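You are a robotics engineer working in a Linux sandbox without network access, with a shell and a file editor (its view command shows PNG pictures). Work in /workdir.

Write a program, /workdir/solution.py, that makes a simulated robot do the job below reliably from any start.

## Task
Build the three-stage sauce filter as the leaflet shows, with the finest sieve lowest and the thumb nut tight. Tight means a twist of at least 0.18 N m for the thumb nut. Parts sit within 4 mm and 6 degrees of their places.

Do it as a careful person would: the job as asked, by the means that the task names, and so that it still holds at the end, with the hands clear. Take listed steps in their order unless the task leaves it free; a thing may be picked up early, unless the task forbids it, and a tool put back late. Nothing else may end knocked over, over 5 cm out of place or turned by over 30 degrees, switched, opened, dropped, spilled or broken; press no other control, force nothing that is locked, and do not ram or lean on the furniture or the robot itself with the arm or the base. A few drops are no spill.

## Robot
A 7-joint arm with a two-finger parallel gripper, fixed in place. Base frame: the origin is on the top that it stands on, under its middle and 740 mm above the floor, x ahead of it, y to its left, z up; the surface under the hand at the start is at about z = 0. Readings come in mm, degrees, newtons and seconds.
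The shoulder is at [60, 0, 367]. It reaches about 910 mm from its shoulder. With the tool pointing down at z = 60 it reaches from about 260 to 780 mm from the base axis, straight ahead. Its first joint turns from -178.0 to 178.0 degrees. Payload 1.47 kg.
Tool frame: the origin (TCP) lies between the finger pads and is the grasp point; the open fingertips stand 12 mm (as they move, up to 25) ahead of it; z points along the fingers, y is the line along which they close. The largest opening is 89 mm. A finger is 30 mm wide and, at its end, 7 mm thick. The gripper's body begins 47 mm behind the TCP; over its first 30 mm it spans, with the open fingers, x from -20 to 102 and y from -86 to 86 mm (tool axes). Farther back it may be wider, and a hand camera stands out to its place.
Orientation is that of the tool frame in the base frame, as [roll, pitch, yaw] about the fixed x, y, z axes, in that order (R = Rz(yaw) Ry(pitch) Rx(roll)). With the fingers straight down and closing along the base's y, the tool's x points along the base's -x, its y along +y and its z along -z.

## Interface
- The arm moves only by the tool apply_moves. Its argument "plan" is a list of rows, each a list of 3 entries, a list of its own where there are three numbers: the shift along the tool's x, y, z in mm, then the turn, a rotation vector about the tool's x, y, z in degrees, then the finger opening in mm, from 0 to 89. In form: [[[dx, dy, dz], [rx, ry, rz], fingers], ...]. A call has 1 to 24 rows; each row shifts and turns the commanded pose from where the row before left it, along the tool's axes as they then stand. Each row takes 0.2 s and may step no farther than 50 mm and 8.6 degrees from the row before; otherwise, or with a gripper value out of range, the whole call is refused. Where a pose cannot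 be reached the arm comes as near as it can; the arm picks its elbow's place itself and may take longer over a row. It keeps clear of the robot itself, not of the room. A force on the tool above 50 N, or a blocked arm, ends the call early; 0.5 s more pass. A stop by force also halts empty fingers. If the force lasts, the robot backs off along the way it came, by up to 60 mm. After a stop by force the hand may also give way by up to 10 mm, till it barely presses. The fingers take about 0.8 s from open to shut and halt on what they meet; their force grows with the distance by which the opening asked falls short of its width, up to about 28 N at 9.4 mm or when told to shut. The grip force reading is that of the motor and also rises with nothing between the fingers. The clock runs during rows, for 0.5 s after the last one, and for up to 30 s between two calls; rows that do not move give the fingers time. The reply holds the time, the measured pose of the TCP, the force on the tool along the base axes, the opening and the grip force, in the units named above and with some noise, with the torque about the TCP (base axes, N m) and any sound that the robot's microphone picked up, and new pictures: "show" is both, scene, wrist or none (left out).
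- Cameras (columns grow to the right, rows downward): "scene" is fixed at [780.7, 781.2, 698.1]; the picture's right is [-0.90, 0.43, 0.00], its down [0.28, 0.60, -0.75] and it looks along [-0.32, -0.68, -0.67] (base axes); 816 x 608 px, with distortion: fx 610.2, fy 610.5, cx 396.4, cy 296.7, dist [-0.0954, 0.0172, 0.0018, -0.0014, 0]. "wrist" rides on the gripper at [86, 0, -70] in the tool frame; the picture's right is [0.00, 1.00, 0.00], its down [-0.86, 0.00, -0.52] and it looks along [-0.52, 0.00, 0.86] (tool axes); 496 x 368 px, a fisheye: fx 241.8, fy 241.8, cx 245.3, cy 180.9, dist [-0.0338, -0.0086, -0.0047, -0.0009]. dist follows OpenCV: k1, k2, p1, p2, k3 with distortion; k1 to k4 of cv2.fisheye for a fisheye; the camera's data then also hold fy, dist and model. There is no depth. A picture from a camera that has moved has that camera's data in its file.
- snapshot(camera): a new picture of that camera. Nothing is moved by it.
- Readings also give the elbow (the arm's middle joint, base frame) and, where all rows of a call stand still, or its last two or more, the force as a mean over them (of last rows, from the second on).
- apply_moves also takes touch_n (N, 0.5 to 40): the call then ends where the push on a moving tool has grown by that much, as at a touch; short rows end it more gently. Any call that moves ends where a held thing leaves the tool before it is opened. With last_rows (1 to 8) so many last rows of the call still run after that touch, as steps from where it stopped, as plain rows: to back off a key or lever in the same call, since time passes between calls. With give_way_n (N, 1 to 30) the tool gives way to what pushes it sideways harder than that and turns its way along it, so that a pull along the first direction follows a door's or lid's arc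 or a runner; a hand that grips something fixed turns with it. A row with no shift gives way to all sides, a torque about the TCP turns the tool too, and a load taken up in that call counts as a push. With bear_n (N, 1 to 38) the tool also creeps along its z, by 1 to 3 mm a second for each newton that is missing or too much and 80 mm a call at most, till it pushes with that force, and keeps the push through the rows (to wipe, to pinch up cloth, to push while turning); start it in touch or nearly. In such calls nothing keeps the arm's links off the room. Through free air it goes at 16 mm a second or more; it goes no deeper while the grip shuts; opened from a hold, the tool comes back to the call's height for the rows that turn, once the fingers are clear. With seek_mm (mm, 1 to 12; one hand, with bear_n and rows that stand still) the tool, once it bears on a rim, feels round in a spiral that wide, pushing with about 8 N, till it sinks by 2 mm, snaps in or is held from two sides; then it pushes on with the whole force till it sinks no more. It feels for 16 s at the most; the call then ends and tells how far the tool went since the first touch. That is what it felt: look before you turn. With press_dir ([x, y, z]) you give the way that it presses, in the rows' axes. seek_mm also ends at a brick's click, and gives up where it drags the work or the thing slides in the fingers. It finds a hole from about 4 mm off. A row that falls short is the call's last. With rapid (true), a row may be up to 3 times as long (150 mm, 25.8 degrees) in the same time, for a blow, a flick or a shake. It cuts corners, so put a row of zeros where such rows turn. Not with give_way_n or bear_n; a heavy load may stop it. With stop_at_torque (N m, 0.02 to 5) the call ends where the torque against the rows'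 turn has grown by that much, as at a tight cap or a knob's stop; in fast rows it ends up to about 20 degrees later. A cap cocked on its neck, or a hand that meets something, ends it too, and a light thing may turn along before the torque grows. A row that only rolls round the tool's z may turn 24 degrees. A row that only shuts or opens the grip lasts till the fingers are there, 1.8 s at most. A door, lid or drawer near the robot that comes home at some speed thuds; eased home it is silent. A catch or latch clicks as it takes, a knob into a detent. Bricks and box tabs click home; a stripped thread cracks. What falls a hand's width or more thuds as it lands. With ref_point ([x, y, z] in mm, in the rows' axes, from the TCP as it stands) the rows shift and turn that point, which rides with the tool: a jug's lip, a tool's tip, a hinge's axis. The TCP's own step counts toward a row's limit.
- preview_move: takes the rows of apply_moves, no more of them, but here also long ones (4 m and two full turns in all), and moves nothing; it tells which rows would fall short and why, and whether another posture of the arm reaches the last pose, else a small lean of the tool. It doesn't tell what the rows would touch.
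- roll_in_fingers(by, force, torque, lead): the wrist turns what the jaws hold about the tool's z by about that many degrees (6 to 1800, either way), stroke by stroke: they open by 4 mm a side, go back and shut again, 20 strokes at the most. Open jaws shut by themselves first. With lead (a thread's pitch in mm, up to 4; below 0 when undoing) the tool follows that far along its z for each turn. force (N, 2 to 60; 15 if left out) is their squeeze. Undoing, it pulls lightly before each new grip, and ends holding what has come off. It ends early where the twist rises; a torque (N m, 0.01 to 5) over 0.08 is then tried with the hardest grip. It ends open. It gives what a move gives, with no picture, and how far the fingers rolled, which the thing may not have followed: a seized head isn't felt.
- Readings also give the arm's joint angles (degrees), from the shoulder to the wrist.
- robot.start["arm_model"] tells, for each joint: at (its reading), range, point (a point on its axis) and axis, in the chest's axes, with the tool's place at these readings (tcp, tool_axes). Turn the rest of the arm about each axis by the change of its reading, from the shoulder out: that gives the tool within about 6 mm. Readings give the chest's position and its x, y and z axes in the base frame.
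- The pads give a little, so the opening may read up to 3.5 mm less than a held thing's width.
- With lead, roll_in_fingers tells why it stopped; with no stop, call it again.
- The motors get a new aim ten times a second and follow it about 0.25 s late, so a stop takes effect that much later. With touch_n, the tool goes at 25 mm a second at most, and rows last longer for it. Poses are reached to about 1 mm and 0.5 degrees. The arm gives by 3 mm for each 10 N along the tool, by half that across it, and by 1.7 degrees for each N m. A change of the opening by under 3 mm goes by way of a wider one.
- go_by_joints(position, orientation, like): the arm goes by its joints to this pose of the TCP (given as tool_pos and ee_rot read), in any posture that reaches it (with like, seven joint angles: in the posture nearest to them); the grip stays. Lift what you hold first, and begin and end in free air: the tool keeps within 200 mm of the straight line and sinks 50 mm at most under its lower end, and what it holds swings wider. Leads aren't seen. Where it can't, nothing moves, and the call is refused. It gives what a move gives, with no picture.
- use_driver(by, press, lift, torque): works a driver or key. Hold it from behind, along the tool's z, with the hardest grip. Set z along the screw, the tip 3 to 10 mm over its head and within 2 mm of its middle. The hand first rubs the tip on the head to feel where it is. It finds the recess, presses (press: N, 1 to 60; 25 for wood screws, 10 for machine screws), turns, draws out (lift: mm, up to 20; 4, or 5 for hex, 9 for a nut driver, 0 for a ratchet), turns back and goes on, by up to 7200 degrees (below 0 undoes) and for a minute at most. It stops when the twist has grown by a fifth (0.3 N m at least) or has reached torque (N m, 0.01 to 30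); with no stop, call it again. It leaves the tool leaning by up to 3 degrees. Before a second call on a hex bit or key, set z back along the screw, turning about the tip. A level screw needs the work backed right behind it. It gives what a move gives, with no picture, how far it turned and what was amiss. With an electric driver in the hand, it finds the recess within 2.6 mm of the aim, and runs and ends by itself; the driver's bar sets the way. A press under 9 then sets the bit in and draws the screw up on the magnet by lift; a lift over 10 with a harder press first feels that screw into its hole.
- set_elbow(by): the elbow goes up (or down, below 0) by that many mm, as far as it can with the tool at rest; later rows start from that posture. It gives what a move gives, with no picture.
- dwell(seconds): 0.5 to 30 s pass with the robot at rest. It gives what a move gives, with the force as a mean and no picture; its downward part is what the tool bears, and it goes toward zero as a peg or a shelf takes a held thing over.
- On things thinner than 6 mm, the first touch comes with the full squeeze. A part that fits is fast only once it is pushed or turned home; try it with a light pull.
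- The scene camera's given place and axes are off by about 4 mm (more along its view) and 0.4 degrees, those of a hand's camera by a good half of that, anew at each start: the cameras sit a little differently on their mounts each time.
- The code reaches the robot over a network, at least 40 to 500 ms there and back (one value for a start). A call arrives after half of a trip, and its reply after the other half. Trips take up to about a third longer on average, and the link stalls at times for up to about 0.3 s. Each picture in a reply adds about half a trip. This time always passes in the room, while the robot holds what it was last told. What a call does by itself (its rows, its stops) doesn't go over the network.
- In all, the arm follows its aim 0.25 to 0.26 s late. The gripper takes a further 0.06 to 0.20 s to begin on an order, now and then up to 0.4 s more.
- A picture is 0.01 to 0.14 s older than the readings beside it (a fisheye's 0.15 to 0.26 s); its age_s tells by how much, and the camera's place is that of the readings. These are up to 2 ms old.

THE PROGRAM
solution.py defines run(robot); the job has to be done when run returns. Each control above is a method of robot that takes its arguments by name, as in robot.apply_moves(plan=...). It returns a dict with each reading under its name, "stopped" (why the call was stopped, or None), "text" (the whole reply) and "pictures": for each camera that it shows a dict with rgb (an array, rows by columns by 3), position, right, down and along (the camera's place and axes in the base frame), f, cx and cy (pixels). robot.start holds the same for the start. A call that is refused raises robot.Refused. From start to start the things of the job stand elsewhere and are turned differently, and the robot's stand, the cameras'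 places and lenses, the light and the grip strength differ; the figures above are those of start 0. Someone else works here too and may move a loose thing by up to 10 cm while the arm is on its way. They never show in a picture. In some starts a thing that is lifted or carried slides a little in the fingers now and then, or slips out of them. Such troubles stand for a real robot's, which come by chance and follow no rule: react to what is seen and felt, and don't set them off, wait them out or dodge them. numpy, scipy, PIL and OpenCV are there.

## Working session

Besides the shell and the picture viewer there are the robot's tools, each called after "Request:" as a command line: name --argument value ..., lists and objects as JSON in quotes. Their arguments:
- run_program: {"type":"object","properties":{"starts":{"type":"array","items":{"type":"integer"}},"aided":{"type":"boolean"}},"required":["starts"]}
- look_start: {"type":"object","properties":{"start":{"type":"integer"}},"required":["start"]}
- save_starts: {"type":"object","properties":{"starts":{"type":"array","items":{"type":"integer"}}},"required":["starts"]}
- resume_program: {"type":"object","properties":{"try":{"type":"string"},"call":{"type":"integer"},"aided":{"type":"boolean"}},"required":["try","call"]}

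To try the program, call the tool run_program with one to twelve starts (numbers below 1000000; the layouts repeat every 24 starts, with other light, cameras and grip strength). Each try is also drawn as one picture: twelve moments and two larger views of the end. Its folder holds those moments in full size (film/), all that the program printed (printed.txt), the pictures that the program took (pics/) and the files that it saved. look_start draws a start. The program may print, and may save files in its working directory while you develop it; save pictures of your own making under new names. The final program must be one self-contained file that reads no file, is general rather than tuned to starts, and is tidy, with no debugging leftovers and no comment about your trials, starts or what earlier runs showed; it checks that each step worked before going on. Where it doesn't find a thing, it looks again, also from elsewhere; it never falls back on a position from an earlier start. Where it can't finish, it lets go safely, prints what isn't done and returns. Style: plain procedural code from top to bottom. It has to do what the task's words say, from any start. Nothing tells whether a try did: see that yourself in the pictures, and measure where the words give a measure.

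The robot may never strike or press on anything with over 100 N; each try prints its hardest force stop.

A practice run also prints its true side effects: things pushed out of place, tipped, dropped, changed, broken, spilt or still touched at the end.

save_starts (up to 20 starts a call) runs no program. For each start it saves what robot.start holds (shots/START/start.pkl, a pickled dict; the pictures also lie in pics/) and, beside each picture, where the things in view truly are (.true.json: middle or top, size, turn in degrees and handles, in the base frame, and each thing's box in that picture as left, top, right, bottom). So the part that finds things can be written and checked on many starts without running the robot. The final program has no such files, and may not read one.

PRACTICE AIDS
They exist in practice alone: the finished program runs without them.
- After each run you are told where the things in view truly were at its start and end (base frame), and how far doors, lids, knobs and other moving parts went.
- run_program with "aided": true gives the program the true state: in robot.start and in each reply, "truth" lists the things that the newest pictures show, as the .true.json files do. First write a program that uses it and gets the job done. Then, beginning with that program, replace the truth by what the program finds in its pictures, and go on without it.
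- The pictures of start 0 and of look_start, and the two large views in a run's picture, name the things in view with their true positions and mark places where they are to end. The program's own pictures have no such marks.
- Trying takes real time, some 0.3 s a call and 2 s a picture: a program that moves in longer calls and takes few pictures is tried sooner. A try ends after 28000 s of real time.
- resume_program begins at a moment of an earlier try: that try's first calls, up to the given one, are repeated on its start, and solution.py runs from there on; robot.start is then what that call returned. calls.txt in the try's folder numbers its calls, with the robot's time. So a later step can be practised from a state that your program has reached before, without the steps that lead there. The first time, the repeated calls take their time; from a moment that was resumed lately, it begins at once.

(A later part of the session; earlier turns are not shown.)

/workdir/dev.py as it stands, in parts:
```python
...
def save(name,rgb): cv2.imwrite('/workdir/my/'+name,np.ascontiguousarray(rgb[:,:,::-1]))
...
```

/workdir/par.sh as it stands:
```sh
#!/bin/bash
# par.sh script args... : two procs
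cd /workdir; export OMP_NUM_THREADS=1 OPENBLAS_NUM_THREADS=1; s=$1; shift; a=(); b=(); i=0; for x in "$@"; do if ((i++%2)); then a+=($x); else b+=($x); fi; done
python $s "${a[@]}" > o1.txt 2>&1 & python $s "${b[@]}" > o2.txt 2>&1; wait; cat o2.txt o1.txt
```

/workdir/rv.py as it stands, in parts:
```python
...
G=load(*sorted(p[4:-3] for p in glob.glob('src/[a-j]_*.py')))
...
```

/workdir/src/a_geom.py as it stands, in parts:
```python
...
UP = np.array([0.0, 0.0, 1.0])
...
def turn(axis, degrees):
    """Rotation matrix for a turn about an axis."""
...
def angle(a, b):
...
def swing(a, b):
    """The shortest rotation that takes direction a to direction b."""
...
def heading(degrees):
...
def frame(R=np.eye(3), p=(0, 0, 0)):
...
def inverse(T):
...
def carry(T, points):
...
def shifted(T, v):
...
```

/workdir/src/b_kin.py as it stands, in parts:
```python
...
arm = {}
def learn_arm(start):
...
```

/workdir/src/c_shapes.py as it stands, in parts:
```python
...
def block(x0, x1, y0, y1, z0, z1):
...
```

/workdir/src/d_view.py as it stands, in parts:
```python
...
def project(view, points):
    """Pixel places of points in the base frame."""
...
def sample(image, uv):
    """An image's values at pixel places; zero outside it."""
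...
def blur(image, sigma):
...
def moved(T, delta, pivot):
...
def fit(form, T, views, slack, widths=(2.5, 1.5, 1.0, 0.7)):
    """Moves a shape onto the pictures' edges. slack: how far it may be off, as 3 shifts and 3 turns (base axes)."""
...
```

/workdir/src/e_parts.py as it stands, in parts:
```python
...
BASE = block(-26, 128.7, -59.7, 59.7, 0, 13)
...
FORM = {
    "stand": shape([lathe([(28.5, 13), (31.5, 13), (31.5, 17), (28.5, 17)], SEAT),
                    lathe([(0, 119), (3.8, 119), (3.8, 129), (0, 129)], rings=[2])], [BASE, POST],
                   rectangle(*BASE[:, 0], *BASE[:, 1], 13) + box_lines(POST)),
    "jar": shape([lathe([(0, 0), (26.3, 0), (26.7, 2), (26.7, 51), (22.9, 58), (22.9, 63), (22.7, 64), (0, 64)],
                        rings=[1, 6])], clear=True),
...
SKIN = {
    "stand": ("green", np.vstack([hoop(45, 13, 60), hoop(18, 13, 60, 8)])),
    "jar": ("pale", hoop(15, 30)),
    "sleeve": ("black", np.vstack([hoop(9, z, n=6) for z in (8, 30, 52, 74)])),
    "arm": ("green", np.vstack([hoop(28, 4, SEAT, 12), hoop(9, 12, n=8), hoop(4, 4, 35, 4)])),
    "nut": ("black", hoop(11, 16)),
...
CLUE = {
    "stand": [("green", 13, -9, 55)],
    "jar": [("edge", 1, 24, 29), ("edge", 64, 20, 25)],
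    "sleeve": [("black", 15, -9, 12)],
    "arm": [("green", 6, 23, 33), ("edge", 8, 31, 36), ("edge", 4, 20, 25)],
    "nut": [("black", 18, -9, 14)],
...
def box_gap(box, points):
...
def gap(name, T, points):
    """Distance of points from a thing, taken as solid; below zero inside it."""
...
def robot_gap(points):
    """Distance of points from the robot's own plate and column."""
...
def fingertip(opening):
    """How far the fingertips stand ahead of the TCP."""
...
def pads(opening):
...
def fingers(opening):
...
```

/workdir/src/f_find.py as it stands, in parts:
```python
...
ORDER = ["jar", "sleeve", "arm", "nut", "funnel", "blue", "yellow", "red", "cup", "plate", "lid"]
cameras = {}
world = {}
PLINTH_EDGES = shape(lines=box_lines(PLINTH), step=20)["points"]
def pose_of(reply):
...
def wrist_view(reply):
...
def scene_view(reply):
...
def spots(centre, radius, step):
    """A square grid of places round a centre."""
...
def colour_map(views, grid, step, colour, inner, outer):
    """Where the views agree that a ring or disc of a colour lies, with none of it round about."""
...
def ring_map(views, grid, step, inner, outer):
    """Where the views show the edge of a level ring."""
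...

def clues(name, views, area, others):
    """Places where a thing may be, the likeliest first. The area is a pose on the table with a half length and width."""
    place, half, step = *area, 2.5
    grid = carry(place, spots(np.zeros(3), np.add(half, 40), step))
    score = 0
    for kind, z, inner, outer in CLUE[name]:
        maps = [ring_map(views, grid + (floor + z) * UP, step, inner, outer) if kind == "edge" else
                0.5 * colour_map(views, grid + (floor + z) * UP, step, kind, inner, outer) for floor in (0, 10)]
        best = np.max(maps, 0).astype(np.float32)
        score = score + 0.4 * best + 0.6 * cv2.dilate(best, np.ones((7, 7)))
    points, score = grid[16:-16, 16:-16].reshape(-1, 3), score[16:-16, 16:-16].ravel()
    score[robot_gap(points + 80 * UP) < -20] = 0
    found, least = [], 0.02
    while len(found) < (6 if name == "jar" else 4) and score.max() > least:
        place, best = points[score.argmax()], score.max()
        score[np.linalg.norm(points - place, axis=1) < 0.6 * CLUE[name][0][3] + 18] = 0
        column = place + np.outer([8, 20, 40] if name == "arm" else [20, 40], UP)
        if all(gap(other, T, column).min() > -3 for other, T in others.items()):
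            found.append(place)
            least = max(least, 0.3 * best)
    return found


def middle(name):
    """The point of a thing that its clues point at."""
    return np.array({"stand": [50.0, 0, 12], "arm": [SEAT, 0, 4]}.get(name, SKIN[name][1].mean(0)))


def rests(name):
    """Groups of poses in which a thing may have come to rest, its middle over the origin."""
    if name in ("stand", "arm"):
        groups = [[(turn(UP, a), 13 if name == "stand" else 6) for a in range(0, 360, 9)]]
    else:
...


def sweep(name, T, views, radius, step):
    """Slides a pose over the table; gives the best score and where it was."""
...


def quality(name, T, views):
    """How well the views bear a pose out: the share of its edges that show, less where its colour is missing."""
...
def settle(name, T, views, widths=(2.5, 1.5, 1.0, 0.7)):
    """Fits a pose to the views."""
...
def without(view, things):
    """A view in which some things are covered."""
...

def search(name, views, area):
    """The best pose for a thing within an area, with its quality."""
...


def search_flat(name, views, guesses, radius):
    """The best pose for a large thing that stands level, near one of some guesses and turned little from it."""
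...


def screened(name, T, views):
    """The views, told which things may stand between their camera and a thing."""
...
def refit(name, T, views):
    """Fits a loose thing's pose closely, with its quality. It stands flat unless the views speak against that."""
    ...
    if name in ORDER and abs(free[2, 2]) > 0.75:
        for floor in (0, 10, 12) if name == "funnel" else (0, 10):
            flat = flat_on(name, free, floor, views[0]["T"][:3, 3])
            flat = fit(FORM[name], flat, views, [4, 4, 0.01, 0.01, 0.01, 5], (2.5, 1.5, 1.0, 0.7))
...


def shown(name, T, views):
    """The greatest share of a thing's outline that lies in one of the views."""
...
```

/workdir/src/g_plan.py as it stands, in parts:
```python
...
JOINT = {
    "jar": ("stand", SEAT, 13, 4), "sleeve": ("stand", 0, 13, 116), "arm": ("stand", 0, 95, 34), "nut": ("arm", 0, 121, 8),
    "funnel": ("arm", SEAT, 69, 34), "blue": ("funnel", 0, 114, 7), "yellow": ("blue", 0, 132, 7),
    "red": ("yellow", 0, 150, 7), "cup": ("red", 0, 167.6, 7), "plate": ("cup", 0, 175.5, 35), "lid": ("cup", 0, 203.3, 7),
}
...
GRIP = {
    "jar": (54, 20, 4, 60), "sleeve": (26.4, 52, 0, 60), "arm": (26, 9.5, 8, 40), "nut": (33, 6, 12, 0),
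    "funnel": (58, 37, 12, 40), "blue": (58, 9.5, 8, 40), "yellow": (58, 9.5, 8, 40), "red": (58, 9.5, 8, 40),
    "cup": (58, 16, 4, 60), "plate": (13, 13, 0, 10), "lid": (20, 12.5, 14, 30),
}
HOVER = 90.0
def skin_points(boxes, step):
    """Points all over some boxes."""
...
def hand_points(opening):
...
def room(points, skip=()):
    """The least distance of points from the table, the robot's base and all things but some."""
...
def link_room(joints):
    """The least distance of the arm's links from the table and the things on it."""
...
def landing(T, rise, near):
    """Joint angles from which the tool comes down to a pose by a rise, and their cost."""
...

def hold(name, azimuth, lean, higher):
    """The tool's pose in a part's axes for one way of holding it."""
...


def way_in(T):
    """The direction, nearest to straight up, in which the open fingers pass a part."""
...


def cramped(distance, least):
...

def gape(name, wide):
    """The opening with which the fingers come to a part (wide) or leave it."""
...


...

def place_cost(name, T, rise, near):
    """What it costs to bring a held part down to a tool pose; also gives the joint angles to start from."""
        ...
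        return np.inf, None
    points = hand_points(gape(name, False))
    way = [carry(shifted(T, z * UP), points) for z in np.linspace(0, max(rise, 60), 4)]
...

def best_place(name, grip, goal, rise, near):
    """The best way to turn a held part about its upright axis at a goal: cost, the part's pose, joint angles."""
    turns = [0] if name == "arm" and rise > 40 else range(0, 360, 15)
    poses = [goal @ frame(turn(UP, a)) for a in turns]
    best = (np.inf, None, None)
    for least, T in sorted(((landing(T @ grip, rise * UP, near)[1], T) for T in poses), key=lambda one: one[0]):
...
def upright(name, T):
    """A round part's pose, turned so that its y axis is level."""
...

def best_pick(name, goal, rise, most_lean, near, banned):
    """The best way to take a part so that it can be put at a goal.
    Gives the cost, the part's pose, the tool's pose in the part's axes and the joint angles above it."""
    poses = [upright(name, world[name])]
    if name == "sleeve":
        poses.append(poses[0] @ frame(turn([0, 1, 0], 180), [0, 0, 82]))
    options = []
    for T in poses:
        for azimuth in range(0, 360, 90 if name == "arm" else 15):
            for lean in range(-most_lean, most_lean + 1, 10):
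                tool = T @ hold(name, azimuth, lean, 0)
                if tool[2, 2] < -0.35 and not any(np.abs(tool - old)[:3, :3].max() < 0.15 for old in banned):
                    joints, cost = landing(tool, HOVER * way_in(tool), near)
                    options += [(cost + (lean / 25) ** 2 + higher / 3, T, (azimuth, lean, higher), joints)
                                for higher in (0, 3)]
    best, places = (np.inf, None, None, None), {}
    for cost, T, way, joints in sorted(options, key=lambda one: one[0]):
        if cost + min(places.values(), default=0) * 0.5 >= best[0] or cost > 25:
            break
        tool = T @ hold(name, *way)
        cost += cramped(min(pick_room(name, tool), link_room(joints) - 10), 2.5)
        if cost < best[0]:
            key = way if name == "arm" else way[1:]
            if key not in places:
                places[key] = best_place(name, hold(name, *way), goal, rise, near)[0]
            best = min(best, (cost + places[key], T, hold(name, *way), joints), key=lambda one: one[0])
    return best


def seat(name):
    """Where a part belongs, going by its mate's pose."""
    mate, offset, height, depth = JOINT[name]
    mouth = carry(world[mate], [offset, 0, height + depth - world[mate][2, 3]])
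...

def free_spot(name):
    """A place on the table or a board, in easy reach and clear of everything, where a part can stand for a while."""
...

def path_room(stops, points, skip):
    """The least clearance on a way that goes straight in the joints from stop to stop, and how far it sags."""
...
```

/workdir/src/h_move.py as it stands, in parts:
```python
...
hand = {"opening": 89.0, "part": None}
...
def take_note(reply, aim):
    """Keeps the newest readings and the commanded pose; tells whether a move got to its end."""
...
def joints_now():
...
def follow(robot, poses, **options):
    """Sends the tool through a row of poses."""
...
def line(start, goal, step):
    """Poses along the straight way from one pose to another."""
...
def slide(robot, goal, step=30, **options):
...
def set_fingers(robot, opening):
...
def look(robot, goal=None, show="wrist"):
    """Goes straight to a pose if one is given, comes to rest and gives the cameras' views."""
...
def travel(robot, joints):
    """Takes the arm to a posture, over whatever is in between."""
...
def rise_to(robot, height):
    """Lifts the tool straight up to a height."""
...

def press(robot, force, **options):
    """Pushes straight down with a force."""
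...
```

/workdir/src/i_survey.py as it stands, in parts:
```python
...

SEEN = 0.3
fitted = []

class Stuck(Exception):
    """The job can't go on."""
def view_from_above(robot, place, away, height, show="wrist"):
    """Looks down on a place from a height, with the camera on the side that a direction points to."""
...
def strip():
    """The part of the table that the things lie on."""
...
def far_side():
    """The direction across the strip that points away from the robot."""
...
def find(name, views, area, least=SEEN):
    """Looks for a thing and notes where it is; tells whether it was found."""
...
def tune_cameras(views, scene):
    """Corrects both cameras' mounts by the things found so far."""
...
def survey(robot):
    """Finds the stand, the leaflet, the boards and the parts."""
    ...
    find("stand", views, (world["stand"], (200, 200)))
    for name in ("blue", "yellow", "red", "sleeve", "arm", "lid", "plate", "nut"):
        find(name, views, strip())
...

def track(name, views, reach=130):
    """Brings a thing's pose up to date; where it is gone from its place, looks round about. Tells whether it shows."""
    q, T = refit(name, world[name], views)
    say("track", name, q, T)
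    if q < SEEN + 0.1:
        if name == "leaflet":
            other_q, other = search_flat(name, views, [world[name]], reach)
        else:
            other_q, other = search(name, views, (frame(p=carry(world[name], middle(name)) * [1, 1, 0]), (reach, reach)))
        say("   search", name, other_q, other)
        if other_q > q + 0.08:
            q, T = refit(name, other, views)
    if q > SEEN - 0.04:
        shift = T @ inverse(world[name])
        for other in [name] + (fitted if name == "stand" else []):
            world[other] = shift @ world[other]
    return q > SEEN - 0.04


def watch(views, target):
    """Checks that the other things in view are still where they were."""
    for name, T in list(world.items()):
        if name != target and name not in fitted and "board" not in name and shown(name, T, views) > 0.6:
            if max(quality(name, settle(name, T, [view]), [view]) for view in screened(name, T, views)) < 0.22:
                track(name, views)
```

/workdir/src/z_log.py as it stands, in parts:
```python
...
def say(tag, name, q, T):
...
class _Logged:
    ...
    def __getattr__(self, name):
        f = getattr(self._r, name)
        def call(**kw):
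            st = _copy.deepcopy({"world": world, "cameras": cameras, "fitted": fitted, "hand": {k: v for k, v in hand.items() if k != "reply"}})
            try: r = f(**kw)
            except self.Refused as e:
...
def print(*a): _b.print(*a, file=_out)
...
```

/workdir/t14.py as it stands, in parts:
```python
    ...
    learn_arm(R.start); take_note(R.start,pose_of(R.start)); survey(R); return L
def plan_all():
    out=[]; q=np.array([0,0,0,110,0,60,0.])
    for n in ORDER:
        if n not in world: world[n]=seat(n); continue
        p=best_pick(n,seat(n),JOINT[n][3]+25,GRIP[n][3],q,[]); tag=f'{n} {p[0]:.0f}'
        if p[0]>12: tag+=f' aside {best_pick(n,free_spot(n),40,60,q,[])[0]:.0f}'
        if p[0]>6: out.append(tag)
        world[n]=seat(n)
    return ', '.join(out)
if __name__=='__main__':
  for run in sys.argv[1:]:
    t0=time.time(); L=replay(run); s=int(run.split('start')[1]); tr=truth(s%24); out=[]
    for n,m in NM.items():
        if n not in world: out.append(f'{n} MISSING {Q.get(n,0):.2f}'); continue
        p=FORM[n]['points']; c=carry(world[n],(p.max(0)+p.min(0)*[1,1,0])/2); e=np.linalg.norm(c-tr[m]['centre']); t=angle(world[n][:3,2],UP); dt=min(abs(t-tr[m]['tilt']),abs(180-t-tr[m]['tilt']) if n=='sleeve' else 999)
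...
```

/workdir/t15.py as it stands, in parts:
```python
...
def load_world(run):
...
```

View /workdir/my/rv.png

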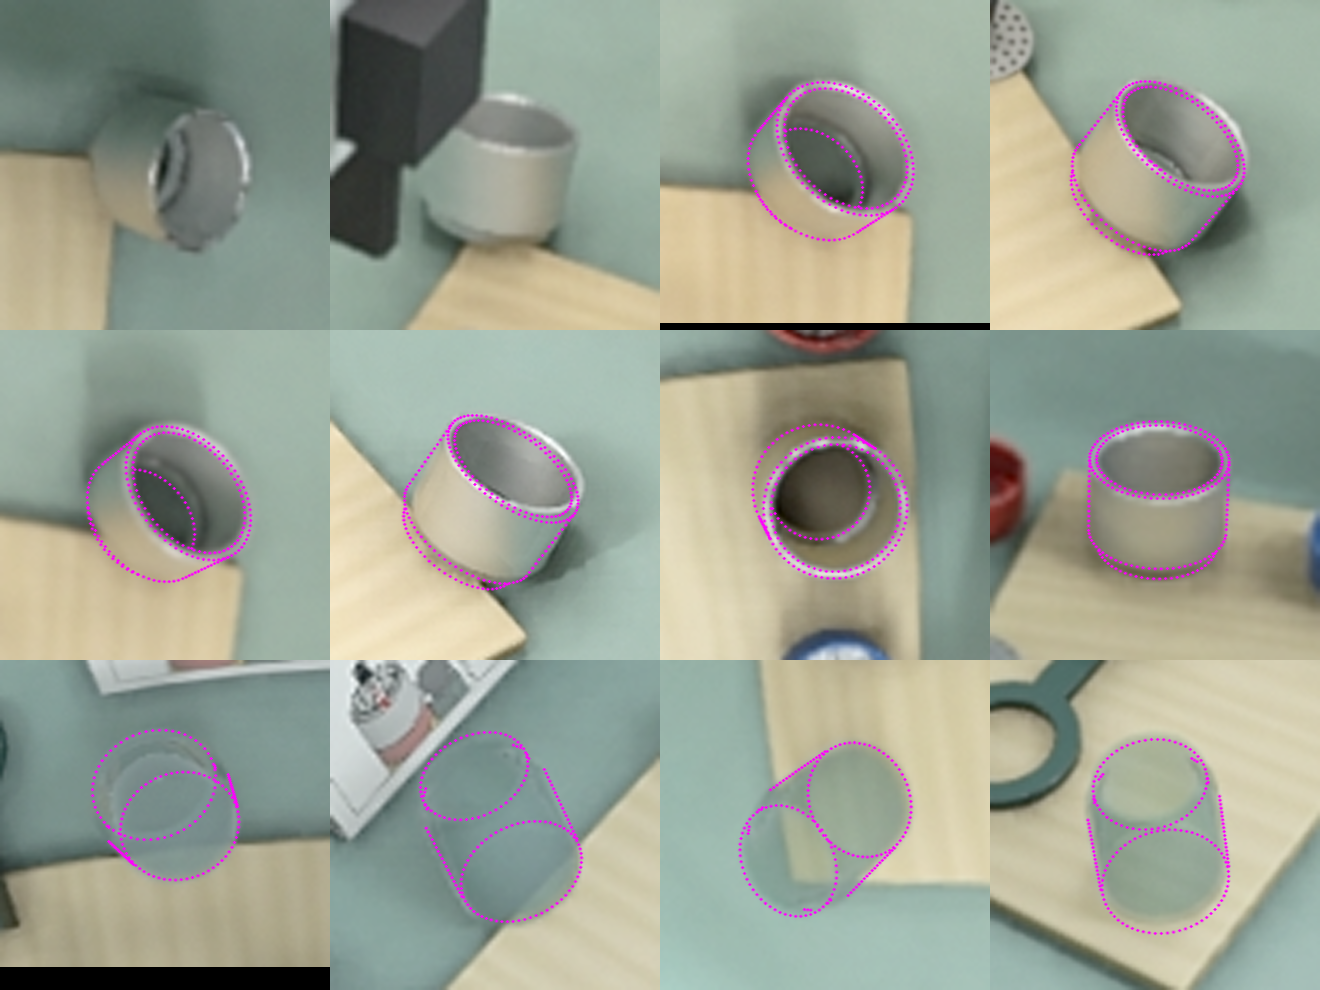

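```bash
cd /workdir; cp -r src src_bak1; python - <<'E'
import re
def sub(path, old, new, n=1):
    s=open(path).read(); assert s.count(old)>=1, (path, old[:60]); open(path,'w').write(s.replace(old,new) if n==0 else s.replace(old,new,n))
def between(path, a, b, new):
    s=open(path).read(); i=s.index(a); j=s.index(b,i) if b else len(s); open(path,'w').write(s[:i]+new+s[j:])
f='src/f_find.py'
between(f,'def clues(','def middle(','''def clue_map(name, views, grid, step):
    """Where the views show what gives a thing away, on the table or on a board."""
    score = 0
    for kind, z, inner, outer in CLUE[name]:
        maps = [ring_map(views, grid + (floor + z) * UP, step, inner, outer) if kind == "edge" else
                0.5 * colour_map(views, grid + (floor + z) * UP, step, kind, inner, outer) for floor in (0, 10)]
        best = np.max(maps, 0).astype(np.float32)
        score = score + 0.4 * best + 0.6 * cv2.dilate(best, np.ones((7, 7)))
    return score


def busy_map(views, grid):
    """Where the views show edges that run in all directions, as any small thing has."""
    total, count = 0, 1.0
    for view in views:
        xx, xy, yy = np.moveaxis(view["tensor"], -1, 0)
        weight = view["free"] * (xx + yy) / (xx + yy + 3 * view["floor"]) ** 2
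        every, straight, slanted = (blur(part * weight, 11) for part in (xx + yy, xx - yy, 2 * xy))
        uv = project(view, grid + 25 * UP)
        total += np.sqrt(np.maximum(sample(every - np.hypot(straight, slanted), uv), 0))
        count += sample(view["free"], uv)
    return total / count


def peaks(name, grid, score, others, most):
    """The places that score highest and that no other thing takes up, the likeliest first."""
    points, score = grid[16:-16, 16:-16].reshape(-1, 3), score[16:-16, 16:-16].ravel()
    score[robot_gap(points + 80 * UP) < -20] = 0
    found, least = [], 0.02
    while len(found) < most and score.max() > least:
        place, best = points[score.argmax()], score.max()
        score[np.linalg.norm(points - place, axis=1) < 0.6 * CLUE[name][0][3] + 18] = 0
        column = place + np.outer([8, 20, 40] if name == "arm" else [20, 40], UP)
        if all(gap(other, T, column).min() > -3 for other, T in others.items()):
            found.append(place)
            least = max(least, 0.3 * best)
    return found


''')
between(f,'def rests(','def sweep(','''def resting(name, R, pivot, place):
    """A thing's pose with its lowest point at the height of a place and a point of its own right over that."""
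    return frame(R, place - R @ pivot * [1, 1, 0] - (FORM[name]["points"] @ R[2]).min() * UP)


def rests(name):
    """Groups of poses in which a thing may have come to rest, its middle over the origin."""
    if name in ("stand", "arm"):
        groups = [[(turn(UP, a), 13 if name == "stand" else 6) for a in range(0, 360, 9)]]
    else:
        leans = {"nut": [(63, 0), (63, 10), (90, 0), (90, 10)], "sleeve": [(90, 3), (76, 0)],
                 "holder": []}.get(name, [(10, 0), (21, 0)])
        groups = [[(np.eye(3), 0), (np.eye(3), 10)],
                  [(turn(heading(a), tilt), z) for tilt, z in leans
                   for a in range(0, 360, {"nut": 30, "sleeve": 15}.get(name, 45))]]
    return [[resting(name, R, middle(name), z * UP) for R, z in group] for group in groups if group]


''')
between(f,'def search(','def search_flat(','''def best_near(name, views, place, reach, others):
    """The best pose for a thing round about a place, with its quality."""
    best = (0.0, None)
    for group in rests(name):
        tries = [sweep(name, shifted(T, place), views, reach, 4 if reach > 20 else 3) for T in group]
        for _, T in sorted(tries, key=lambda one: -one[0])[:1 if len(group) < 3 else 3]:
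            T = settle(name, T, views, (3.5, 2.5, 1.5, 1.0, 0.7))
            apart = all(gap(other, pose, carry(T, SKIN[name][1])).min() > -4 for other, pose in others.items())
            if apart and -8 < carry(T, FORM[name]["points"])[:, 2].min() < 25:
                best = max(best, (quality(name, T, views), T), key=lambda one: one[0])
        if best[0] > SURE:
            break
    return best


def search(name, views, area):
    """The best pose for a thing, with its quality. The area is a pose on the table with a half length and width."""
    others = {other: T for other, T in world.items() if other != name and {name, other} != {"funnel", "holder"}}
    views = [without(view, others) for view in views]
    grid = carry(area[0], spots(np.zeros(3), np.add(area[1], 40), 2.5))
    best, reach = (0.0, None), 32 if name in ("sleeve", "stand") else 12
    for place in peaks(name, grid, clue_map(name, views, grid, 2.5), others, 6 if name == "jar" else 4):
        if best[0] < SURE:
            best = max(best, best_near(name, views, place, reach, others), key=lambda one: one[0])
    if best[0] < 0.42 and name in ORDER:
        for place in peaks(name, grid, busy_map(views, grid), others, 4):
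            best = max(best, best_near(name, views, place, max(reach, 24), others), key=lambda one: one[0])
    return best


''')
sub(f,'cameras = {}\n','SEEN, SURE = 0.3, 0.66\ncameras = {}\n')
sub(f,'''        for floor in (0, 10, 12) if name == "funnel" else (0, 10):
''','''        on_stand = box_gap(BASE, carry(inverse(world["stand"]), free[:3, 3]) * [1, 1, 0]) < 1
        for floor in (13,) if on_stand else (0, 10, 12) if name == "funnel" else (0, 10):
''')

g='src/g_plan.py'
between(g,'def hold(','def way_in(','''def hold(name, azimuth, lean, higher, deeper):
    """The tool's pose in a part's axes for one way of holding it. A leaning hand may reach past the part's axis."""
    width, height, extra, _ = GRIP[name]
    R = turn(UP, azimuth) @ np.diag([1.0, -1, -1]) @ turn([0, 1, 0], lean)
    tip = (height + higher + extra * abs(np.sin(np.radians(lean)))) * UP + deeper * R[:, 2] * [1, 1, 0]
    return frame(R, tip - fingertip(width) * R[:, 2])


''')
between(g,'def gape(','def place_cost(','''def gape(name):
    """The opening with which the fingers leave a part."""
    return GRIP[name][0] + (6 if name == "plate" else 10)


def approach(name, T):
    """What it costs to bring the open fingers down to a tool pose, and how far to open them for it."""
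    width, best = GRIP[name][0], (np.inf, None)
    for opening, least, cost in ((width + 20, 2.5, 0), (width + 8, 0.5, 5)):
        if cost < best[0]:
            way = [carry(shifted(T, rise * way_in(T)), hand_points(opening)) for rise in (0, 25, 55, HOVER)]
            clear = room(np.vstack(way + [carry(T, skin_points(pads(width), 7.5))]), [name])
            best = min(best, (cost + cramped(clear, least), opening), key=lambda one: one[0])
    return best


''')
sub(g,'points = hand_points(gape(name, False))','points = hand_points(gape(name))')
sub(g,'''    poses = [goal @ frame(turn(UP, a)) for a in turns]
''','''    poses = [moved(goal, np.r_[0, 0, 0, 0, 0, a], carry(goal, centre(name))) for a in turns]
''')
sub(g,'''def best_place(''','''def centre(name):
    points = FORM[name]["points"]
    return (points.min(0) + points.max(0)) / 2 * [name == "arm", 0, 1]


def best_place(''')
between(g,'def best_pick(','def seat(','''def best_pick(name, goal, rise, most_lean, near, banned):
    """The best way to take a part so that it can be put at a goal, if there is one.
    Gives the cost, the part's pose, the tool's pose in the part's axes and the joint angles above it."""
    poses = [upright(name, world[name])]
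    if name == "sleeve":
        poses.append(poses[0] @ frame(turn([0, 1, 0], 180), [0, 0, 82]))
    options = []
    for T in poses:
        for azimuth in range(0, 360, 90 if name == "arm" else 15):
            for lean in range(-most_lean, most_lean + 1, 10):
                tool = T @ hold(name, azimuth, lean, 0, 0)
                if tool[2, 2] < -0.35 and not any(np.abs(tool - old)[:3, :3].max() < 0.15 for old in banned):
                    joints, cost = landing(tool, HOVER * way_in(tool), near)
                    shallow = 2 * np.sin(np.radians(lean)) ** 2
                    options += [(cost + (lean / 25) ** 2 + more, T, (azimuth, lean, higher, deeper), joints)
                                for higher, deeper, more in ((0, 8, 0), (0, 0, shallow), (3, 0, shallow + 1))
                                if lean or not deeper]
    best, places = (np.inf, None, None, None), {}
    for cost, T, way, joints in sorted(options, key=lambda one: one[0]):
        if cost + min(places.values(), default=0) * 0.5 >= best[0] or cost > 25:
            break
        grip = hold(name, *way)
        cost += approach(name, T @ grip)[0] + cramped(link_room(joints), 12)
        if cost < best[0]:
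            key = way if name == "arm" else way[1:]
            if key not in places:
                places[key] = 0 if goal is None else best_place(name, grip, goal, rise, near)[0]
            best = min(best, (cost + places[key], T, grip, joints), key=lambda one: one[0])
    return best


''')
between(g,'def free_spot(','def path_room(','''def free_spot(name, R=np.eye(3)):
    """A pose on the table or a board, in easy reach and clear of everything, where a part can rest for a while."""
    size = np.linalg.norm(((FORM[name]["points"] - centre(name)) @ R.T)[:, :2], axis=1).max()
    places = carry(world["stand"], spots(np.array([50.0, 0, 0]), (190, 380), 15)).reshape(-1, 3)
    edge = np.min([np.full(len(places), 99.0)] + [box_gap(block(-95, 95, -140, 140, -999, 999), carry(inverse(T), places))
                                                  for other, T in world.items() if "board" in other], 0)
    places[:, 2] = np.where(edge < 0, 10, 0)
    clear = np.min([gap(other, T, places + z * UP) for other, T in world.items() for z in (10, 40, 110)
                    if other != name and "board" not in other], 0) - size
    from_stack = np.linalg.norm(places - carry(world["stand"], [50, 0, 0]), axis=1)
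    reach = np.linalg.norm(places - arm["shoulder"] * [1, 1, 0], axis=1)
    score = np.minimum(clear, 70) + np.minimum(clear - 12, 0) * 10 + np.minimum(from_stack, 190) / 3 - abs(reach - 450) / 4
    score -= 100 * ((edge > -size - 5) & (edge < size + 25))
    return resting(name, R, centre(name), places[score.argmax()])


def choose_pick(name, to_fit, near, banned):
    """The best way to take a part, and whether it can be fitted as it is then held.
    If not, it is to be stood up somewhere else first, or at the least laid down there."""
    best, direct = (np.inf, None, None, None), False
    if to_fit:
        best, direct = best_pick(name, seat(name), JOINT[name][3] + 25, GRIP[name][3], near, banned), True
    for goal, most_lean, detour in ((free_spot(name), 60, 8), (None, 100, 20)):
        if best[0] > detour + 3:
            cost, *plan = best_pick(name, goal, 40, most_lean, near, banned)
            if cost + detour < best[0]:
                best, direct = (cost + detour, *plan), False
    return best, direct


def awkward_parts(near):
    """The parts that lie on the stand, or that will be hard to get at once the filter grows beside them."""
    now, names = dict(world), []
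    for name in ORDER:
        if name in now:
            on_stand = gap("stand", now["stand"], carry(now[name], FORM[name]["points"])).min() < 3
            names += [name] if on_stand or choose_pick(name, True, near, [])[0][0] > 20 else []
        world[name] = seat(name)
    world.clear()
    world.update(now)
    return names


''')

i='src/i_survey.py'
sub(i,'SEEN = 0.3\n','')
between(i,'    for name in ("blue", "yellow", "red", "sleeve"','def track(','''    for name in ("blue", "yellow", "red", "sleeve", "arm", "lid", "plate"):
        find(name, views, strip())
    tune_cameras(views, scene)
    for name in ("leaflet", "left board", "right board"):
        find(name, views + [scene], None, 0.15)
    find("holder", views, strip(), 0.4)
    for name in ("nut", "funnel", "cup", "jar"):
        if find(name, views + [scene], strip()) and name == "funnel":
            world.setdefault("holder", frame(p=world["funnel"][:3, 3] * [1, 1, 0] + 10 * UP))
    for name in ORDER:
        if name in world:
            world[name] = refit(name, world[name], views)[1]
    for name in ORDER:
        if name not in world:
            hunt(robot, name)


def hunt(robot, name):
    """Looks for a part from several sides; tells whether it was found."""
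    world.pop(name, None)
    rise_to(robot, 310)
    hand["opening"] = 89.0
    along = np.cross(UP, far_side())
    for height, back, swivel, area in ((310, 0, 0, (300, 500)), (290, 90, 35, (300, 500)), (360, 170, -35, (450, 650))):
        views = []
        for offset in np.array([1, 0, -1]) * np.copysign(250, along @ (tool()[:3, 3] - strip()[0][:3, 3])):
            place = strip()[0][:3, 3] + offset * along - back * far_side()
            wrist, scene = view_from_above(robot, place, turn(UP, swivel) @ far_side(), height, "both")
            views.append(wrist)
        if find(name, views + [scene], (strip()[0], area)):
            return True
    return False


def move_filter(shift):
    """Notes that the stand has moved, with all that is on it."""
    for name in ["stand"] + fitted:
        world[name] = shift @ world[name]


def find_stand_again(robot):
    """Looks for the stand round about where it was, from several sides."""
    rise_to(robot, 340)
    for swivel in (0, 70, -70):
        away = turn(UP, swivel) @ far_side()
        views = view_from_above(robot, strip()[0][:3, 3] - 60 * away, away, 340, "both")
        held = {hand["part"]: world[hand["part"]]} if hand["part"] else {}
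        q, T = search_flat("stand", [without(view, held) for view in views], [world["stand"]], 130)
        say("again", "stand", q, T)
        if q > SEEN - 0.05:
            return move_filter(T @ inverse(world["stand"]))
    raise Stuck("the stand is no longer to be seen")


''')
between(i,'def track(',None,'''def track(name, views, reach=130):
    """Brings a loose thing's pose up to date; where it is gone from its place, looks round about.
    Tells whether it shows."""
    q, T = refit(name, world[name], views)
    say("track", name, q, T)
    if q < SEEN + 0.1:
        if name == "leaflet":
            other_q, other = search_flat(name, views, [world[name]], reach)
        else:
            other_q, other = search(name, views, (frame(p=carry(world[name], middle(name)) * [1, 1, 0]), (reach, reach)))
        say("   search", name, other_q, other)
        if other_q > q + 0.06:
            q, T = refit(name, other, views)
    if q > SEEN - 0.04:
        world[name] = T
    return q > SEEN - 0.04


def watch(views, target):
    """Checks that the other loose things in view are still where they were."""
    for name, T in list(world.items()):
        if name not in [target, "stand", "holder"] + fitted and "board" not in name and shown(name, T, views) > 0.6:
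            if max(quality(name, settle(name, T, [view]), [view]) for view in screened(name, T, views)) < 0.22:
                track(name, views)
''')
h='src/h_move.py'
between(h,'def press(',None,'''def press(robot, force, poses, **options):
    """Goes through a row of poses while pushing straight down with a force."""
    follow(robot, poses, bear_n=force, press_dir=(-hand["aim"][2, :3]).tolist(), **options)
    hand["aim"] = tool()
''')
E
cat > src/j_work.py <<'E'


# ---------------------------------------------------------------- taking a part

def distance(name, a, b):
    """How far apart two poses of a part are: at its grip (mm) and in its axis (degrees)."""
    point, k = GRIP[name][1] * UP, 0 if name == "arm" else 2
    return np.linalg.norm(carry(a, point) - carry(b, point)), angle(a[:3, k], b[:3, k])


def aligned(name, T, like):
    """A round part's pose, turned about its own axis till it is nearest to another."""
    return T if name == "arm" else frame(swing(like[:3, 2], T[:3, 2]) @ like[:3, :3], T[:3, 3])


def draw_back(robot, rise):
    slide(robot, shifted(hand["aim"], rise * way_in(hand["aim"])))


def let_go(robot, rise=70):
    """Opens the fingers and draws the hand back."""
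    name, hand["part"] = hand["part"], None
    set_fingers(robot, gape(name))
    draw_back(robot, rise)


def pick(robot, name, plan, banned):
    """Takes a part as planned, if it is where the plan has it, and lifts it. Grips that fail are banned."""
    _, planned, grip, joints = plan
    world[name] = planned
    if not travel(robot, joints):
        banned.append(planned @ grip)
        draw_back(robot, 50)
        return False
    hand["opening"] = GRIP[name][0] + 20.0
    views = look(robot, show="both")
    if not track(name, views[:1]) and not track(name, views):
        del world[name]
        return False
    watch(views, name)
    apart, turned = distance(name, planned, world[name])
    T = aligned(name, world[name], planned) @ grip
    opening = approach(name, T)[1]
    if apart > 25 or turned > 8 or opening is None:
        return False
    close = look(robot, shifted(T, 40 * way_in(T)))
    q, pose = refit(name, world[name], close)
    say("close", name, q, pose)
    if q < SEEN or distance(name, pose, world[name])[0] > 8:
        track(name, close)
        draw_back(robot, 50)
        return False
    pose = world[name] = aligned(name, refit(name, pose, close + views[:1])[1], planned)
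    T, hand["opening"] = pose @ grip, float(opening)
    above = shifted(T, 35 * way_in(T))
    if not follow(robot, line(hand["aim"], above, 5) + line(above, T, 4), touch_n=4):
        say("blocked", name, 0, inverse(T) @ tool())
        banned.append(T)
        draw_back(robot, 70)
        return False
    set_fingers(robot, 0)
    held = inverse(tool()) @ pose
    held[1, 3] -= carry(held, GRIP[name][1] * UP)[1]
    hand["part"], hand["grip"] = name, inverse(held)
    say("shut", name, hand["reply"]["opening"], held)
    if abs(hand["reply"]["opening"] - GRIP[name][0] + 0.5) > 3:
        banned.append(T)
        let_go(robot, HOVER)
        return False
    off, clear = shifted(T, 10 * UP), shifted(T, max(HOVER, JOINT[name][3] + 10) * UP)
    follow(robot, line(hand["aim"], off, 5) + line(off, clear, 20))
    return True


def take(robot, name, to_fit):
    """Gets a part into the fingers; tells whether it can be fitted as it is held."""
    banned = []
    for attempt in range(8):
        if name not in world and not hunt(robot, name):
            raise Stuck(f"the {name} was not found")
        plan, direct = choose_pick(name, to_fit, joints_now(), banned)
        say("plan" if direct else "aside", name, plan[0], plan[1])
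        if np.isinf(plan[0]):
            banned.clear()
            rise_to(robot, 280)
            away = turn(UP, 40 * (attempt % 3 - 1)) @ far_side()
            views = view_from_above(robot, world[name][:3, 3], away, 280, "both")
            watch(views, name)
            if not track(name, views):
                del world[name]
        elif pick(robot, name, plan, banned):
            return direct
    raise Stuck(f"the {name} could not be taken")


def measure_grip(view):
    """Finds how the part sits in the fingers; it may have slid in them."""
    name, held = hand["part"], inverse(hand["grip"])
    views = [dict(view, T=inverse(view["tool"]) @ view["T"])]
    down = -view["tool"][2, :3] * [1, 0, 1]
    T = fit(FORM[name], held, views, [2, 0.5, 0.4, 0.3, 0.7, 0.3], (2.5, 1.5, 1.0, 0.7))
    poses = [(quality(name, T, views) + 0.06, T)]
    for slid in (0, 3, 6, 9, 12, 15) if poses[0][0] < 0.75 else ():
        for tilt in (0,) if name == "nut" else (-10, 0, 10):
            guess = moved(held, np.r_[slid * down, 0, tilt, 0], fingertip(GRIP[name][0]) * UP)
            T = fit(FORM[name], guess, views, [3, 0.5, 2, 0.5, 1.5 if name == "nut" else 5, 0.5], (4, 2.5, 1.5, 1.0, 0.7))
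            poses.append((quality(name, T, views), T))
    q, T = max(poses, key=lambda one: one[0])
    say("grip", name, q, inverse(held) @ T)
    hand["grip"] = inverse(T)
    world[name] = view["tool"] @ T


def over(goal, turned, height):
    """The tool's pose that has the held part at a height over its goal."""
    return shifted(frame(turned, goal[:3, 3]) @ hand["grip"], height * UP)


def put_aside(robot, name):
    """Puts the held part down on a free spot: upright if the grip allows, or else as it lay."""
    for R in (np.eye(3), world[name][:3, :3]):
        _, goal, joints = best_place(name, hand["grip"], free_spot(name, R), 40, joints_now())
        if joints is not None and travel(robot, joints):
            views = look(robot)
            measure_grip(views[0])
            slide(robot, over(goal, goal[:3, :3], 14))
            slide(robot, over(goal, goal[:3, :3], -14), 1.5, touch_n=2)
            say("put", name, 0, world[name])
            return let_go(robot)
    raise Stuck(f"there is nowhere to put the {name}")


# ---------------------------------------------------------------- fitting a part

HOME = 2.8


def locate(name, T, views):
    """Fits a level thing of known height to the views, from a pose that may be some millimetres off."""
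    views = screened(name, T, views)
    guesses = [T, sweep(name, T, views, 21, 3)[1]]
    poses = [fit(FORM[name], guess, views, [3, 3, 0.01, 0.01, 0.01, 3], (4, 2.5, 1.5, 1.0, 0.7)) for guess in guesses]
    return max(((quality(name, T, views), T) for T in poses), key=lambda one: one[0])


def measure_mate(name, views):
    """Finds the part's mate anew; tells whether it shows."""
    mate = JOINT[name][0]
    q, T = locate(mate, world[mate], views)
    say("mate", mate, q, T)
    if q > 0.2:
        move_filter(T @ inverse(world[mate]))
    return q > 0.2


def still_to_go(name):
    return world[name][2, 3] - JOINT[name][2]


def lower(robot, name, first=()):
    """Lowers the held part, after some first poses, till it meets something; tells whether it did."""
    top = first[-1] if first else hand["aim"]
    way = still_to_go(name) + top[2, 3] - hand["aim"][2, 3] + 5
    touched = not follow(robot, [*first, *line(top, shifted(top, -way * UP), 1.5 if way < 20 else 3)], touch_n=3)
    say("pushed", name, still_to_go(name), inverse(seat(name)) @ world[name])
    return touched


def feel_in(robot, name):
    """Feels for the way in where the held part bears on a rim, and lowers it on."""
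    for _ in range(2):
        before = still_to_go(name)
        if before > HOME:
            press(robot, 8, [hand["aim"]] * 2, seek_mm=4)
            say("sought", name, still_to_go(name), inverse(seat(name)) @ world[name])
        if not HOME < still_to_go(name) < before - 1.5:
            break
        lower(robot, name)


def catch_thread(robot):
    """Turns the nut on the stud; tells, by a light pull, whether the thread has caught."""
    turned = moved(hand["aim"], np.r_[0, 0, 0, 0, 0, -138], world["nut"][:3, 3])
    press(robot, 3, line(hand["aim"], turned, 30))
    seated = hand["aim"]
    follow(robot, [shifted(seated, 3.5 * UP)] * 4)
    pull = -hand["reply"].get("mean force", hand["reply"]["contact_force"])[2]
    say("pull", "nut", pull, inverse(seat("nut")) @ world["nut"])
    slide(robot, shifted(seated, UP))
    return pull > 1.5


def tighten(robot):
    """Screws the nut down; tells whether the twist rose as it should."""
    hand["part"] = None
    set_fingers(robot, gape("nut"))
    R = swing(tool()[:3, 2], -UP) @ tool()[:3, :3]
    axis = frame(R, world["nut"][:3, 3] + (GRIP["nut"][1] + fingertip(GRIP["nut"][0])) * UP)
    slide(robot, axis @ inverse(tool()) @ hand["aim"])
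    tight = False
    for _ in range(5):
        reply = robot.roll_in_fingers(by=1800, force=15, torque=0.26, lead=1.25)
        take_note(reply, pose_of(reply))
        say("rolled", "nut", reply["fingers rolled"], tool())
        tight = "torque asked" in (reply["stopped"] or "")
        if tight:
            break
    hand["opening"] = reply["opening"]
    draw_back(robot, 70)
    return tight


def push_home(robot, name, turned, views, attempt):
    """Lowers the held part into its mate; tells whether it got all the way, or for the nut onto the thread."""
    depth = JOINT[name][3]
    views = look(robot, over(seat(name), seat(name)[:3, :3] if name == "arm" else turned, depth + 8)) + views
    measure_grip(views[0])
    measure_mate(name, views)
    top = over(seat(name), seat(name)[:3, :3] if name == "arm" else turned, depth + 3)
    if not lower(robot, name, line(hand["aim"], top @ inverse(tool()) @ hand["aim"], 2.5)):
        return False
    if name == "nut":
        if attempt > 1:
            press(robot, 5, [hand["aim"]] * 2, seek_mm=3)
        return still_to_go(name) > 3 and catch_thread(robot)
    if attempt or name in ("sleeve", "arm"):
        feel_in(robot, name)
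    return -4 < still_to_go(name) <= HOME


def fit_part(robot, name):
    """Takes the held part to its place and fits it, still holding it; tells whether that worked."""
    rise = JOINT[name][3] + 25
    for attempt in range(4):
        _, T, joints = best_place(name, hand["grip"], seat(name), rise, joints_now())
        if joints is None or not travel(robot, joints):
            return False
        views = look(robot)
        measure_grip(views[0])
        if not measure_mate(name, views):
            find_stand_again(robot)
        elif push_home(robot, name, T[:3, :3], views, attempt):
            return True
        else:
            slide(robot, shifted(hand["aim"], (rise - still_to_go(name)) * UP), 10)
    return False


def sits(name, views):
    """Whether the views show a part level in its place; if so, notes just where."""
    q, level = locate(name, seat(name), views)
    views = screened(name, level, views)
    free = fit(FORM[name], level, views, [3, 3, 3, 3, 3, 3], (4, 2.5, 1.5, 1.0, 0.7))
    say("level", name, q, inverse(seat(name)) @ level)
    say("free", name, quality(name, free, views), inverse(seat(name)) @ free)
    askew = abs(free[2, 3] - level[2, 3]) > 4 or angle(free[:3, 2], UP) > 5
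    if q < SEEN - 0.04 or askew and quality(name, free, views) > q + 0.06:
        return False
    world[name] = level
    measured = JOINT[name][0] in ("stand", "arm") and measure_mate(name, views)
    return distance(name, level, seat(name))[0] < (3.5 if measured else 12)


def in_place(robot, name):
    """Looks where a part has got to after it left the fingers; tells whether it sits in its place."""
    hand["opening"] = 89.0
    views, left_at = look(robot), world[name]
    if np.linalg.norm((left_at - seat(name))[:2, 3]) < 60:
        if sits(name, views):
            return True
        rise_to(robot, 300)
        views += view_from_above(robot, seat(name)[:3, 3], turn(UP, 70) @ tool()[:3, 0], 300)
        if sits(name, views):
            return True
        world[name] = seat(name)
    else:
        world[name] = resting(name, left_at[:3, :3], np.zeros(3), left_at[:3, 3] * [1, 1, 0])
    if not track(name, look(robot, show="both"), 160):
        del world[name]
    return False


# ---------------------------------------------------------------- the job

def slipped(robot, name):
    print(f"The {name} slipped out of the fingers.")
    rise_to(robot, max(200, tool()[2, 3] + 60))


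def clear_away(robot, name):
    """Moves a part to a free spot, where that can be done."""
    for _ in range(3):
        if name not in world or np.isinf(choose_pick(name, False, joints_now(), [])[0][0]):
            return
        try:
            take(robot, name, False)
            return put_aside(robot, name)
        except Slipped:
            slipped(robot, name)
            in_place(robot, name)


def build(robot, name):
    """Gets one part into its place."""
    for _ in range(7):
        try:
            if not (take(robot, name, True) and fit_part(robot, name)):
                put_aside(robot, name)
                continue
            if name == "nut":
                done = tighten(robot)
            else:
                let_go(robot)
                done = True
        except Slipped:
            slipped(robot, name)
            done = name != "nut"
        if in_place(robot, name) and done:
            return fitted.append(name)
    raise Stuck(f"the {name} could not be fitted")


def set_down(robot):
    """Lowers what the hand holds till it rests on something, and lets go."""
    try:
        slide(robot, shifted(hand["aim"], -hand["aim"][2, 3] * UP), 4, touch_n=3)
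        let_go(robot)
    except Slipped:
        pass


def run(robot):
    learn_arm(robot.start)
    take_note(robot.start, pose_of(robot.start))
    try:
        survey(robot)
        for name in awkward_parts(joints_now()):
            clear_away(robot, name)
        for name in ORDER:
            build(robot, name)
        print("The filter is built and the thumb nut is tight.")
    except (Stuck, robot.Refused) as trouble:
        print(f"Not done: {trouble}. Still to fit: {', '.join(name for name in ORDER if name not in fitted)}.")
        if hand["part"]:
            set_down(robot)
    rise_to(robot, 340)
E
python - <<'E'
s=open('/workdir/t14.py').read()
i=s.index('def plan_all'); j=s.index("if __name__")
s=s[:i]+'''def plan_all():
    out=[]; q=np.array([0,0,0,110,0,60,0.]); t0=time.time()
    aw=awkward_parts(q); out.append(f'{time.time()-t0:.0f}s')
    for n in aw:
        p,_=choose_pick(n,False,q,[]); out.append(f'CLEAR {n} {p[0]:.0f}')
        if np.isfinite(p[0]): world[n]=free_spot(n)
    for n in ORDER:
        if n not in world: world[n]=seat(n); continue
        p,d=choose_pick(n,True,q,[])
        if p[0]>6: out.append(f'{n} {p[0]:.0f}'+('' if d else ' aside'))
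        world[n]=seat(n)
    return ', '.join(out)
G['hunt']=lambda *a:False
'''+s[j:]
open('/workdir/t14.py','w').write(s)
s=open('/workdir/src/z_log.py').read()
s=s.replace("        def call(**kw):\n","        def call(**kw):\n            if hand['reply']['time_s'] > 1000: raise RuntimeError('watchdog')\n")
open('/workdir/src/z_log.py','w').write(s)
E
./mk.sh && timeout 570 ./par.sh t14.py 009_start4 009_start8 009_start11 009_start14 009_start19 011_start18 009_start10 009_start6 009_start13 009_start16 009_start0 009_start1
```

```text
(no output)
```

```bash
cd /workdir; cat o1.txt o2.txt; ps aux | grep t14 | head
```

```text
009_start8 46s stand 0.48 ['0.76', '0.67', '0.69', '0.12'] nut q0.36 25mm tilt 91/94  PLAN 37s, CLEAR nut 32
009_start14 31s stand 0.57 ['0.85', '0.62', '0.63', '0.15'] jar q0.32 2mm tilt 15/16  PLAN 26s
011_start18 39s stand 0.55 ['0.76', '0.61', '0.57', '0.21'] cup MISSING 0.29  PLAN 21s
009_start6 36s stand 0.54 ['0.77', '0.58', '0.62', '0.22']   PLAN 28s, nut 13 aside
009_start16 34s stand 0.55 ['0.79', '0.55', '0.66', '0.15']   PLAN 30s, sleeve 7
009_start1 32s stand 0.52 ['0.83', '0.57', '0.66', '0.62']   PLAN 17s
009_start4 39s stand 0.56 ['0.84', '0.54', '0.62', '0.23']   PLAN 50s, sleeve 14, plate 10 aside
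009_start11 34s stand 0.54 ['0.77', '0.61', '0.70', '0.21']   PLAN 23s, CLEAR sleeve 17
009_start19 37s stand 0.59 ['0.82', '0.67', '0.70', '0.77']   PLAN 40s, CLEAR nut 15
009_start10 35s stand 0.52 ['0.79', '0.59', '0.58', '0.72'] cup q0.50 3mm tilt 22/17  PLAN 45s, CLEAR nut 17, sleeve 9
009_start13 40s stand 0.55 ['0.83', '0.60', '0.59', '0.21']   PLAN 31s, sleeve 10
agent     3771  0.0  0.0   4320  2616 ?        S    22:16   0:00 grep t14
```

```bash
cd /workdir; cat > t17.py <<'E'
from t15 import *
import cProfile,pstats
load_world('009_start10'); q=np.array([0,0,0,110,0,60,0.])
print('sleeve gap',gap("stand",world["stand"],carry(world['sleeve'],FORM['sleeve']['points'])).min(), carry(inverse(world['stand']),carry(world['sleeve'],[[0,0,0],[0,0,82]])))
cProfile.run('awkward_parts(q)','my/prof'); pstats.Stats('my/prof').sort_stats('cumtime').print_stats(14)
E
OMP_NUM_THREADS=1 python t17.py | grep -v "^$" | cut -c1-130 | head -30
cat > t18.py <<'E'
from t15 import *
L,R=load_world('011_start18'); views=[wrist_view(r) for r in R]+[max((scene_view(r) for r in R),key=lambda v:v['free'].mean())]
others=dict(world); vs=[without(v,others) for v in views]; area=strip()
grid_=carry(area[0],spots(np.zeros(3),np.add(area[1],40),2.5)); b=busy_map(vs,grid_); c=clue_map('cup',vs,grid_,2.5)
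print(np.array(peaks('cup',grid_,b.copy(),others,6)), np.array(peaks('cup',grid_,c.copy(),others,6)))
im=[np.repeat((np.clip(x/x.max(),0,1)*255).astype(np.uint8)[...,None],3,2) for x in (b,c)]
q,T=best_near('cup',vs,np.array([233.,-218,0]),24,others); print(q,T[:3,3],angle(T[:3,2],UP))
save('rv.png',grid(im+[(v['rgb']*(.4+.6*v['free'][...,None])).astype(np.uint8)[:432,:496] for v in vs[:3]]+[cv2.resize((vs[3]['rgb']*(.4+.6*vs[3]['free'][...,None])).astype(np.uint8),(496,370))],3))
E
python t18.py
```

```text
sleeve gap 5.08352837346002 [[  60.42 -106.71   11.97]
 [  65.79  -28.1    34.67]]
Mon Dec 21 22:17:41 2026    my/prof
         22616373 function calls in 55.152 seconds
   Ordered by: cumulative time
   List reduced from 173 to 14 due to restriction <14>
   ncalls  tottime  percall  cumtime  percall filename:lineno(function)
        1    0.000    0.000   55.152   55.152 {built-in method builtins.exec}
        1    0.000    0.000   55.152   55.152 <string>:1(<module>)
        1    0.000    0.000   55.152   55.152 <string>:1069(awkward_parts)
       11    0.002    0.000   55.146    5.013 <string>:1055(choose_pick)
       13    0.088    0.007   55.004    4.231 <string>:1001(best_pick)
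     1533    0.111    0.000   38.423    0.025 <string>:954(approach)
    10900    0.114    0.000   22.830    0.002 <string>:893(hand_points)
    24333    3.611    0.000   22.756    0.001 <string>:880(skin_points)
     3301    2.494    0.001   19.019    0.006 <string>:897(room)
    86744    1.177    0.000   12.806    0.000 <string>:525(gap)
   156768    3.378    0.000   11.470    0.000 <string>:515(box_gap)
       47    0.015    0.000    9.839    0.209 <string>:980(best_place)
   857530    9.372    0.000    9.372    0.000 {method 'reduce' of 'numpy.ufunc' objects}
      768    0.030    0.000    8.250    0.011 <string>:965(place_cost)
[[420.13 -25.61  -0.25]
 [558.37  97.36  -0.25]
 [602.86 149.1   -0.25]
 [171.26 -36.06  -0.25]
 [383.26  28.44  -0.25]
 [285.62 -23.02  -0.25]] [[ 121.18   56.16   -0.25]
 [ 246.86 -192.15   -0.25]
 [ 121.15    6.54   -0.25]
 [ 121.46  109.31   -0.25]
 [ 122.36  146.47   -0.25]
 [ 450.09  168.96   -0.25]]
0.40774627826262694 [ 237.84 -210.59    6.39] 21.261146993075062
```

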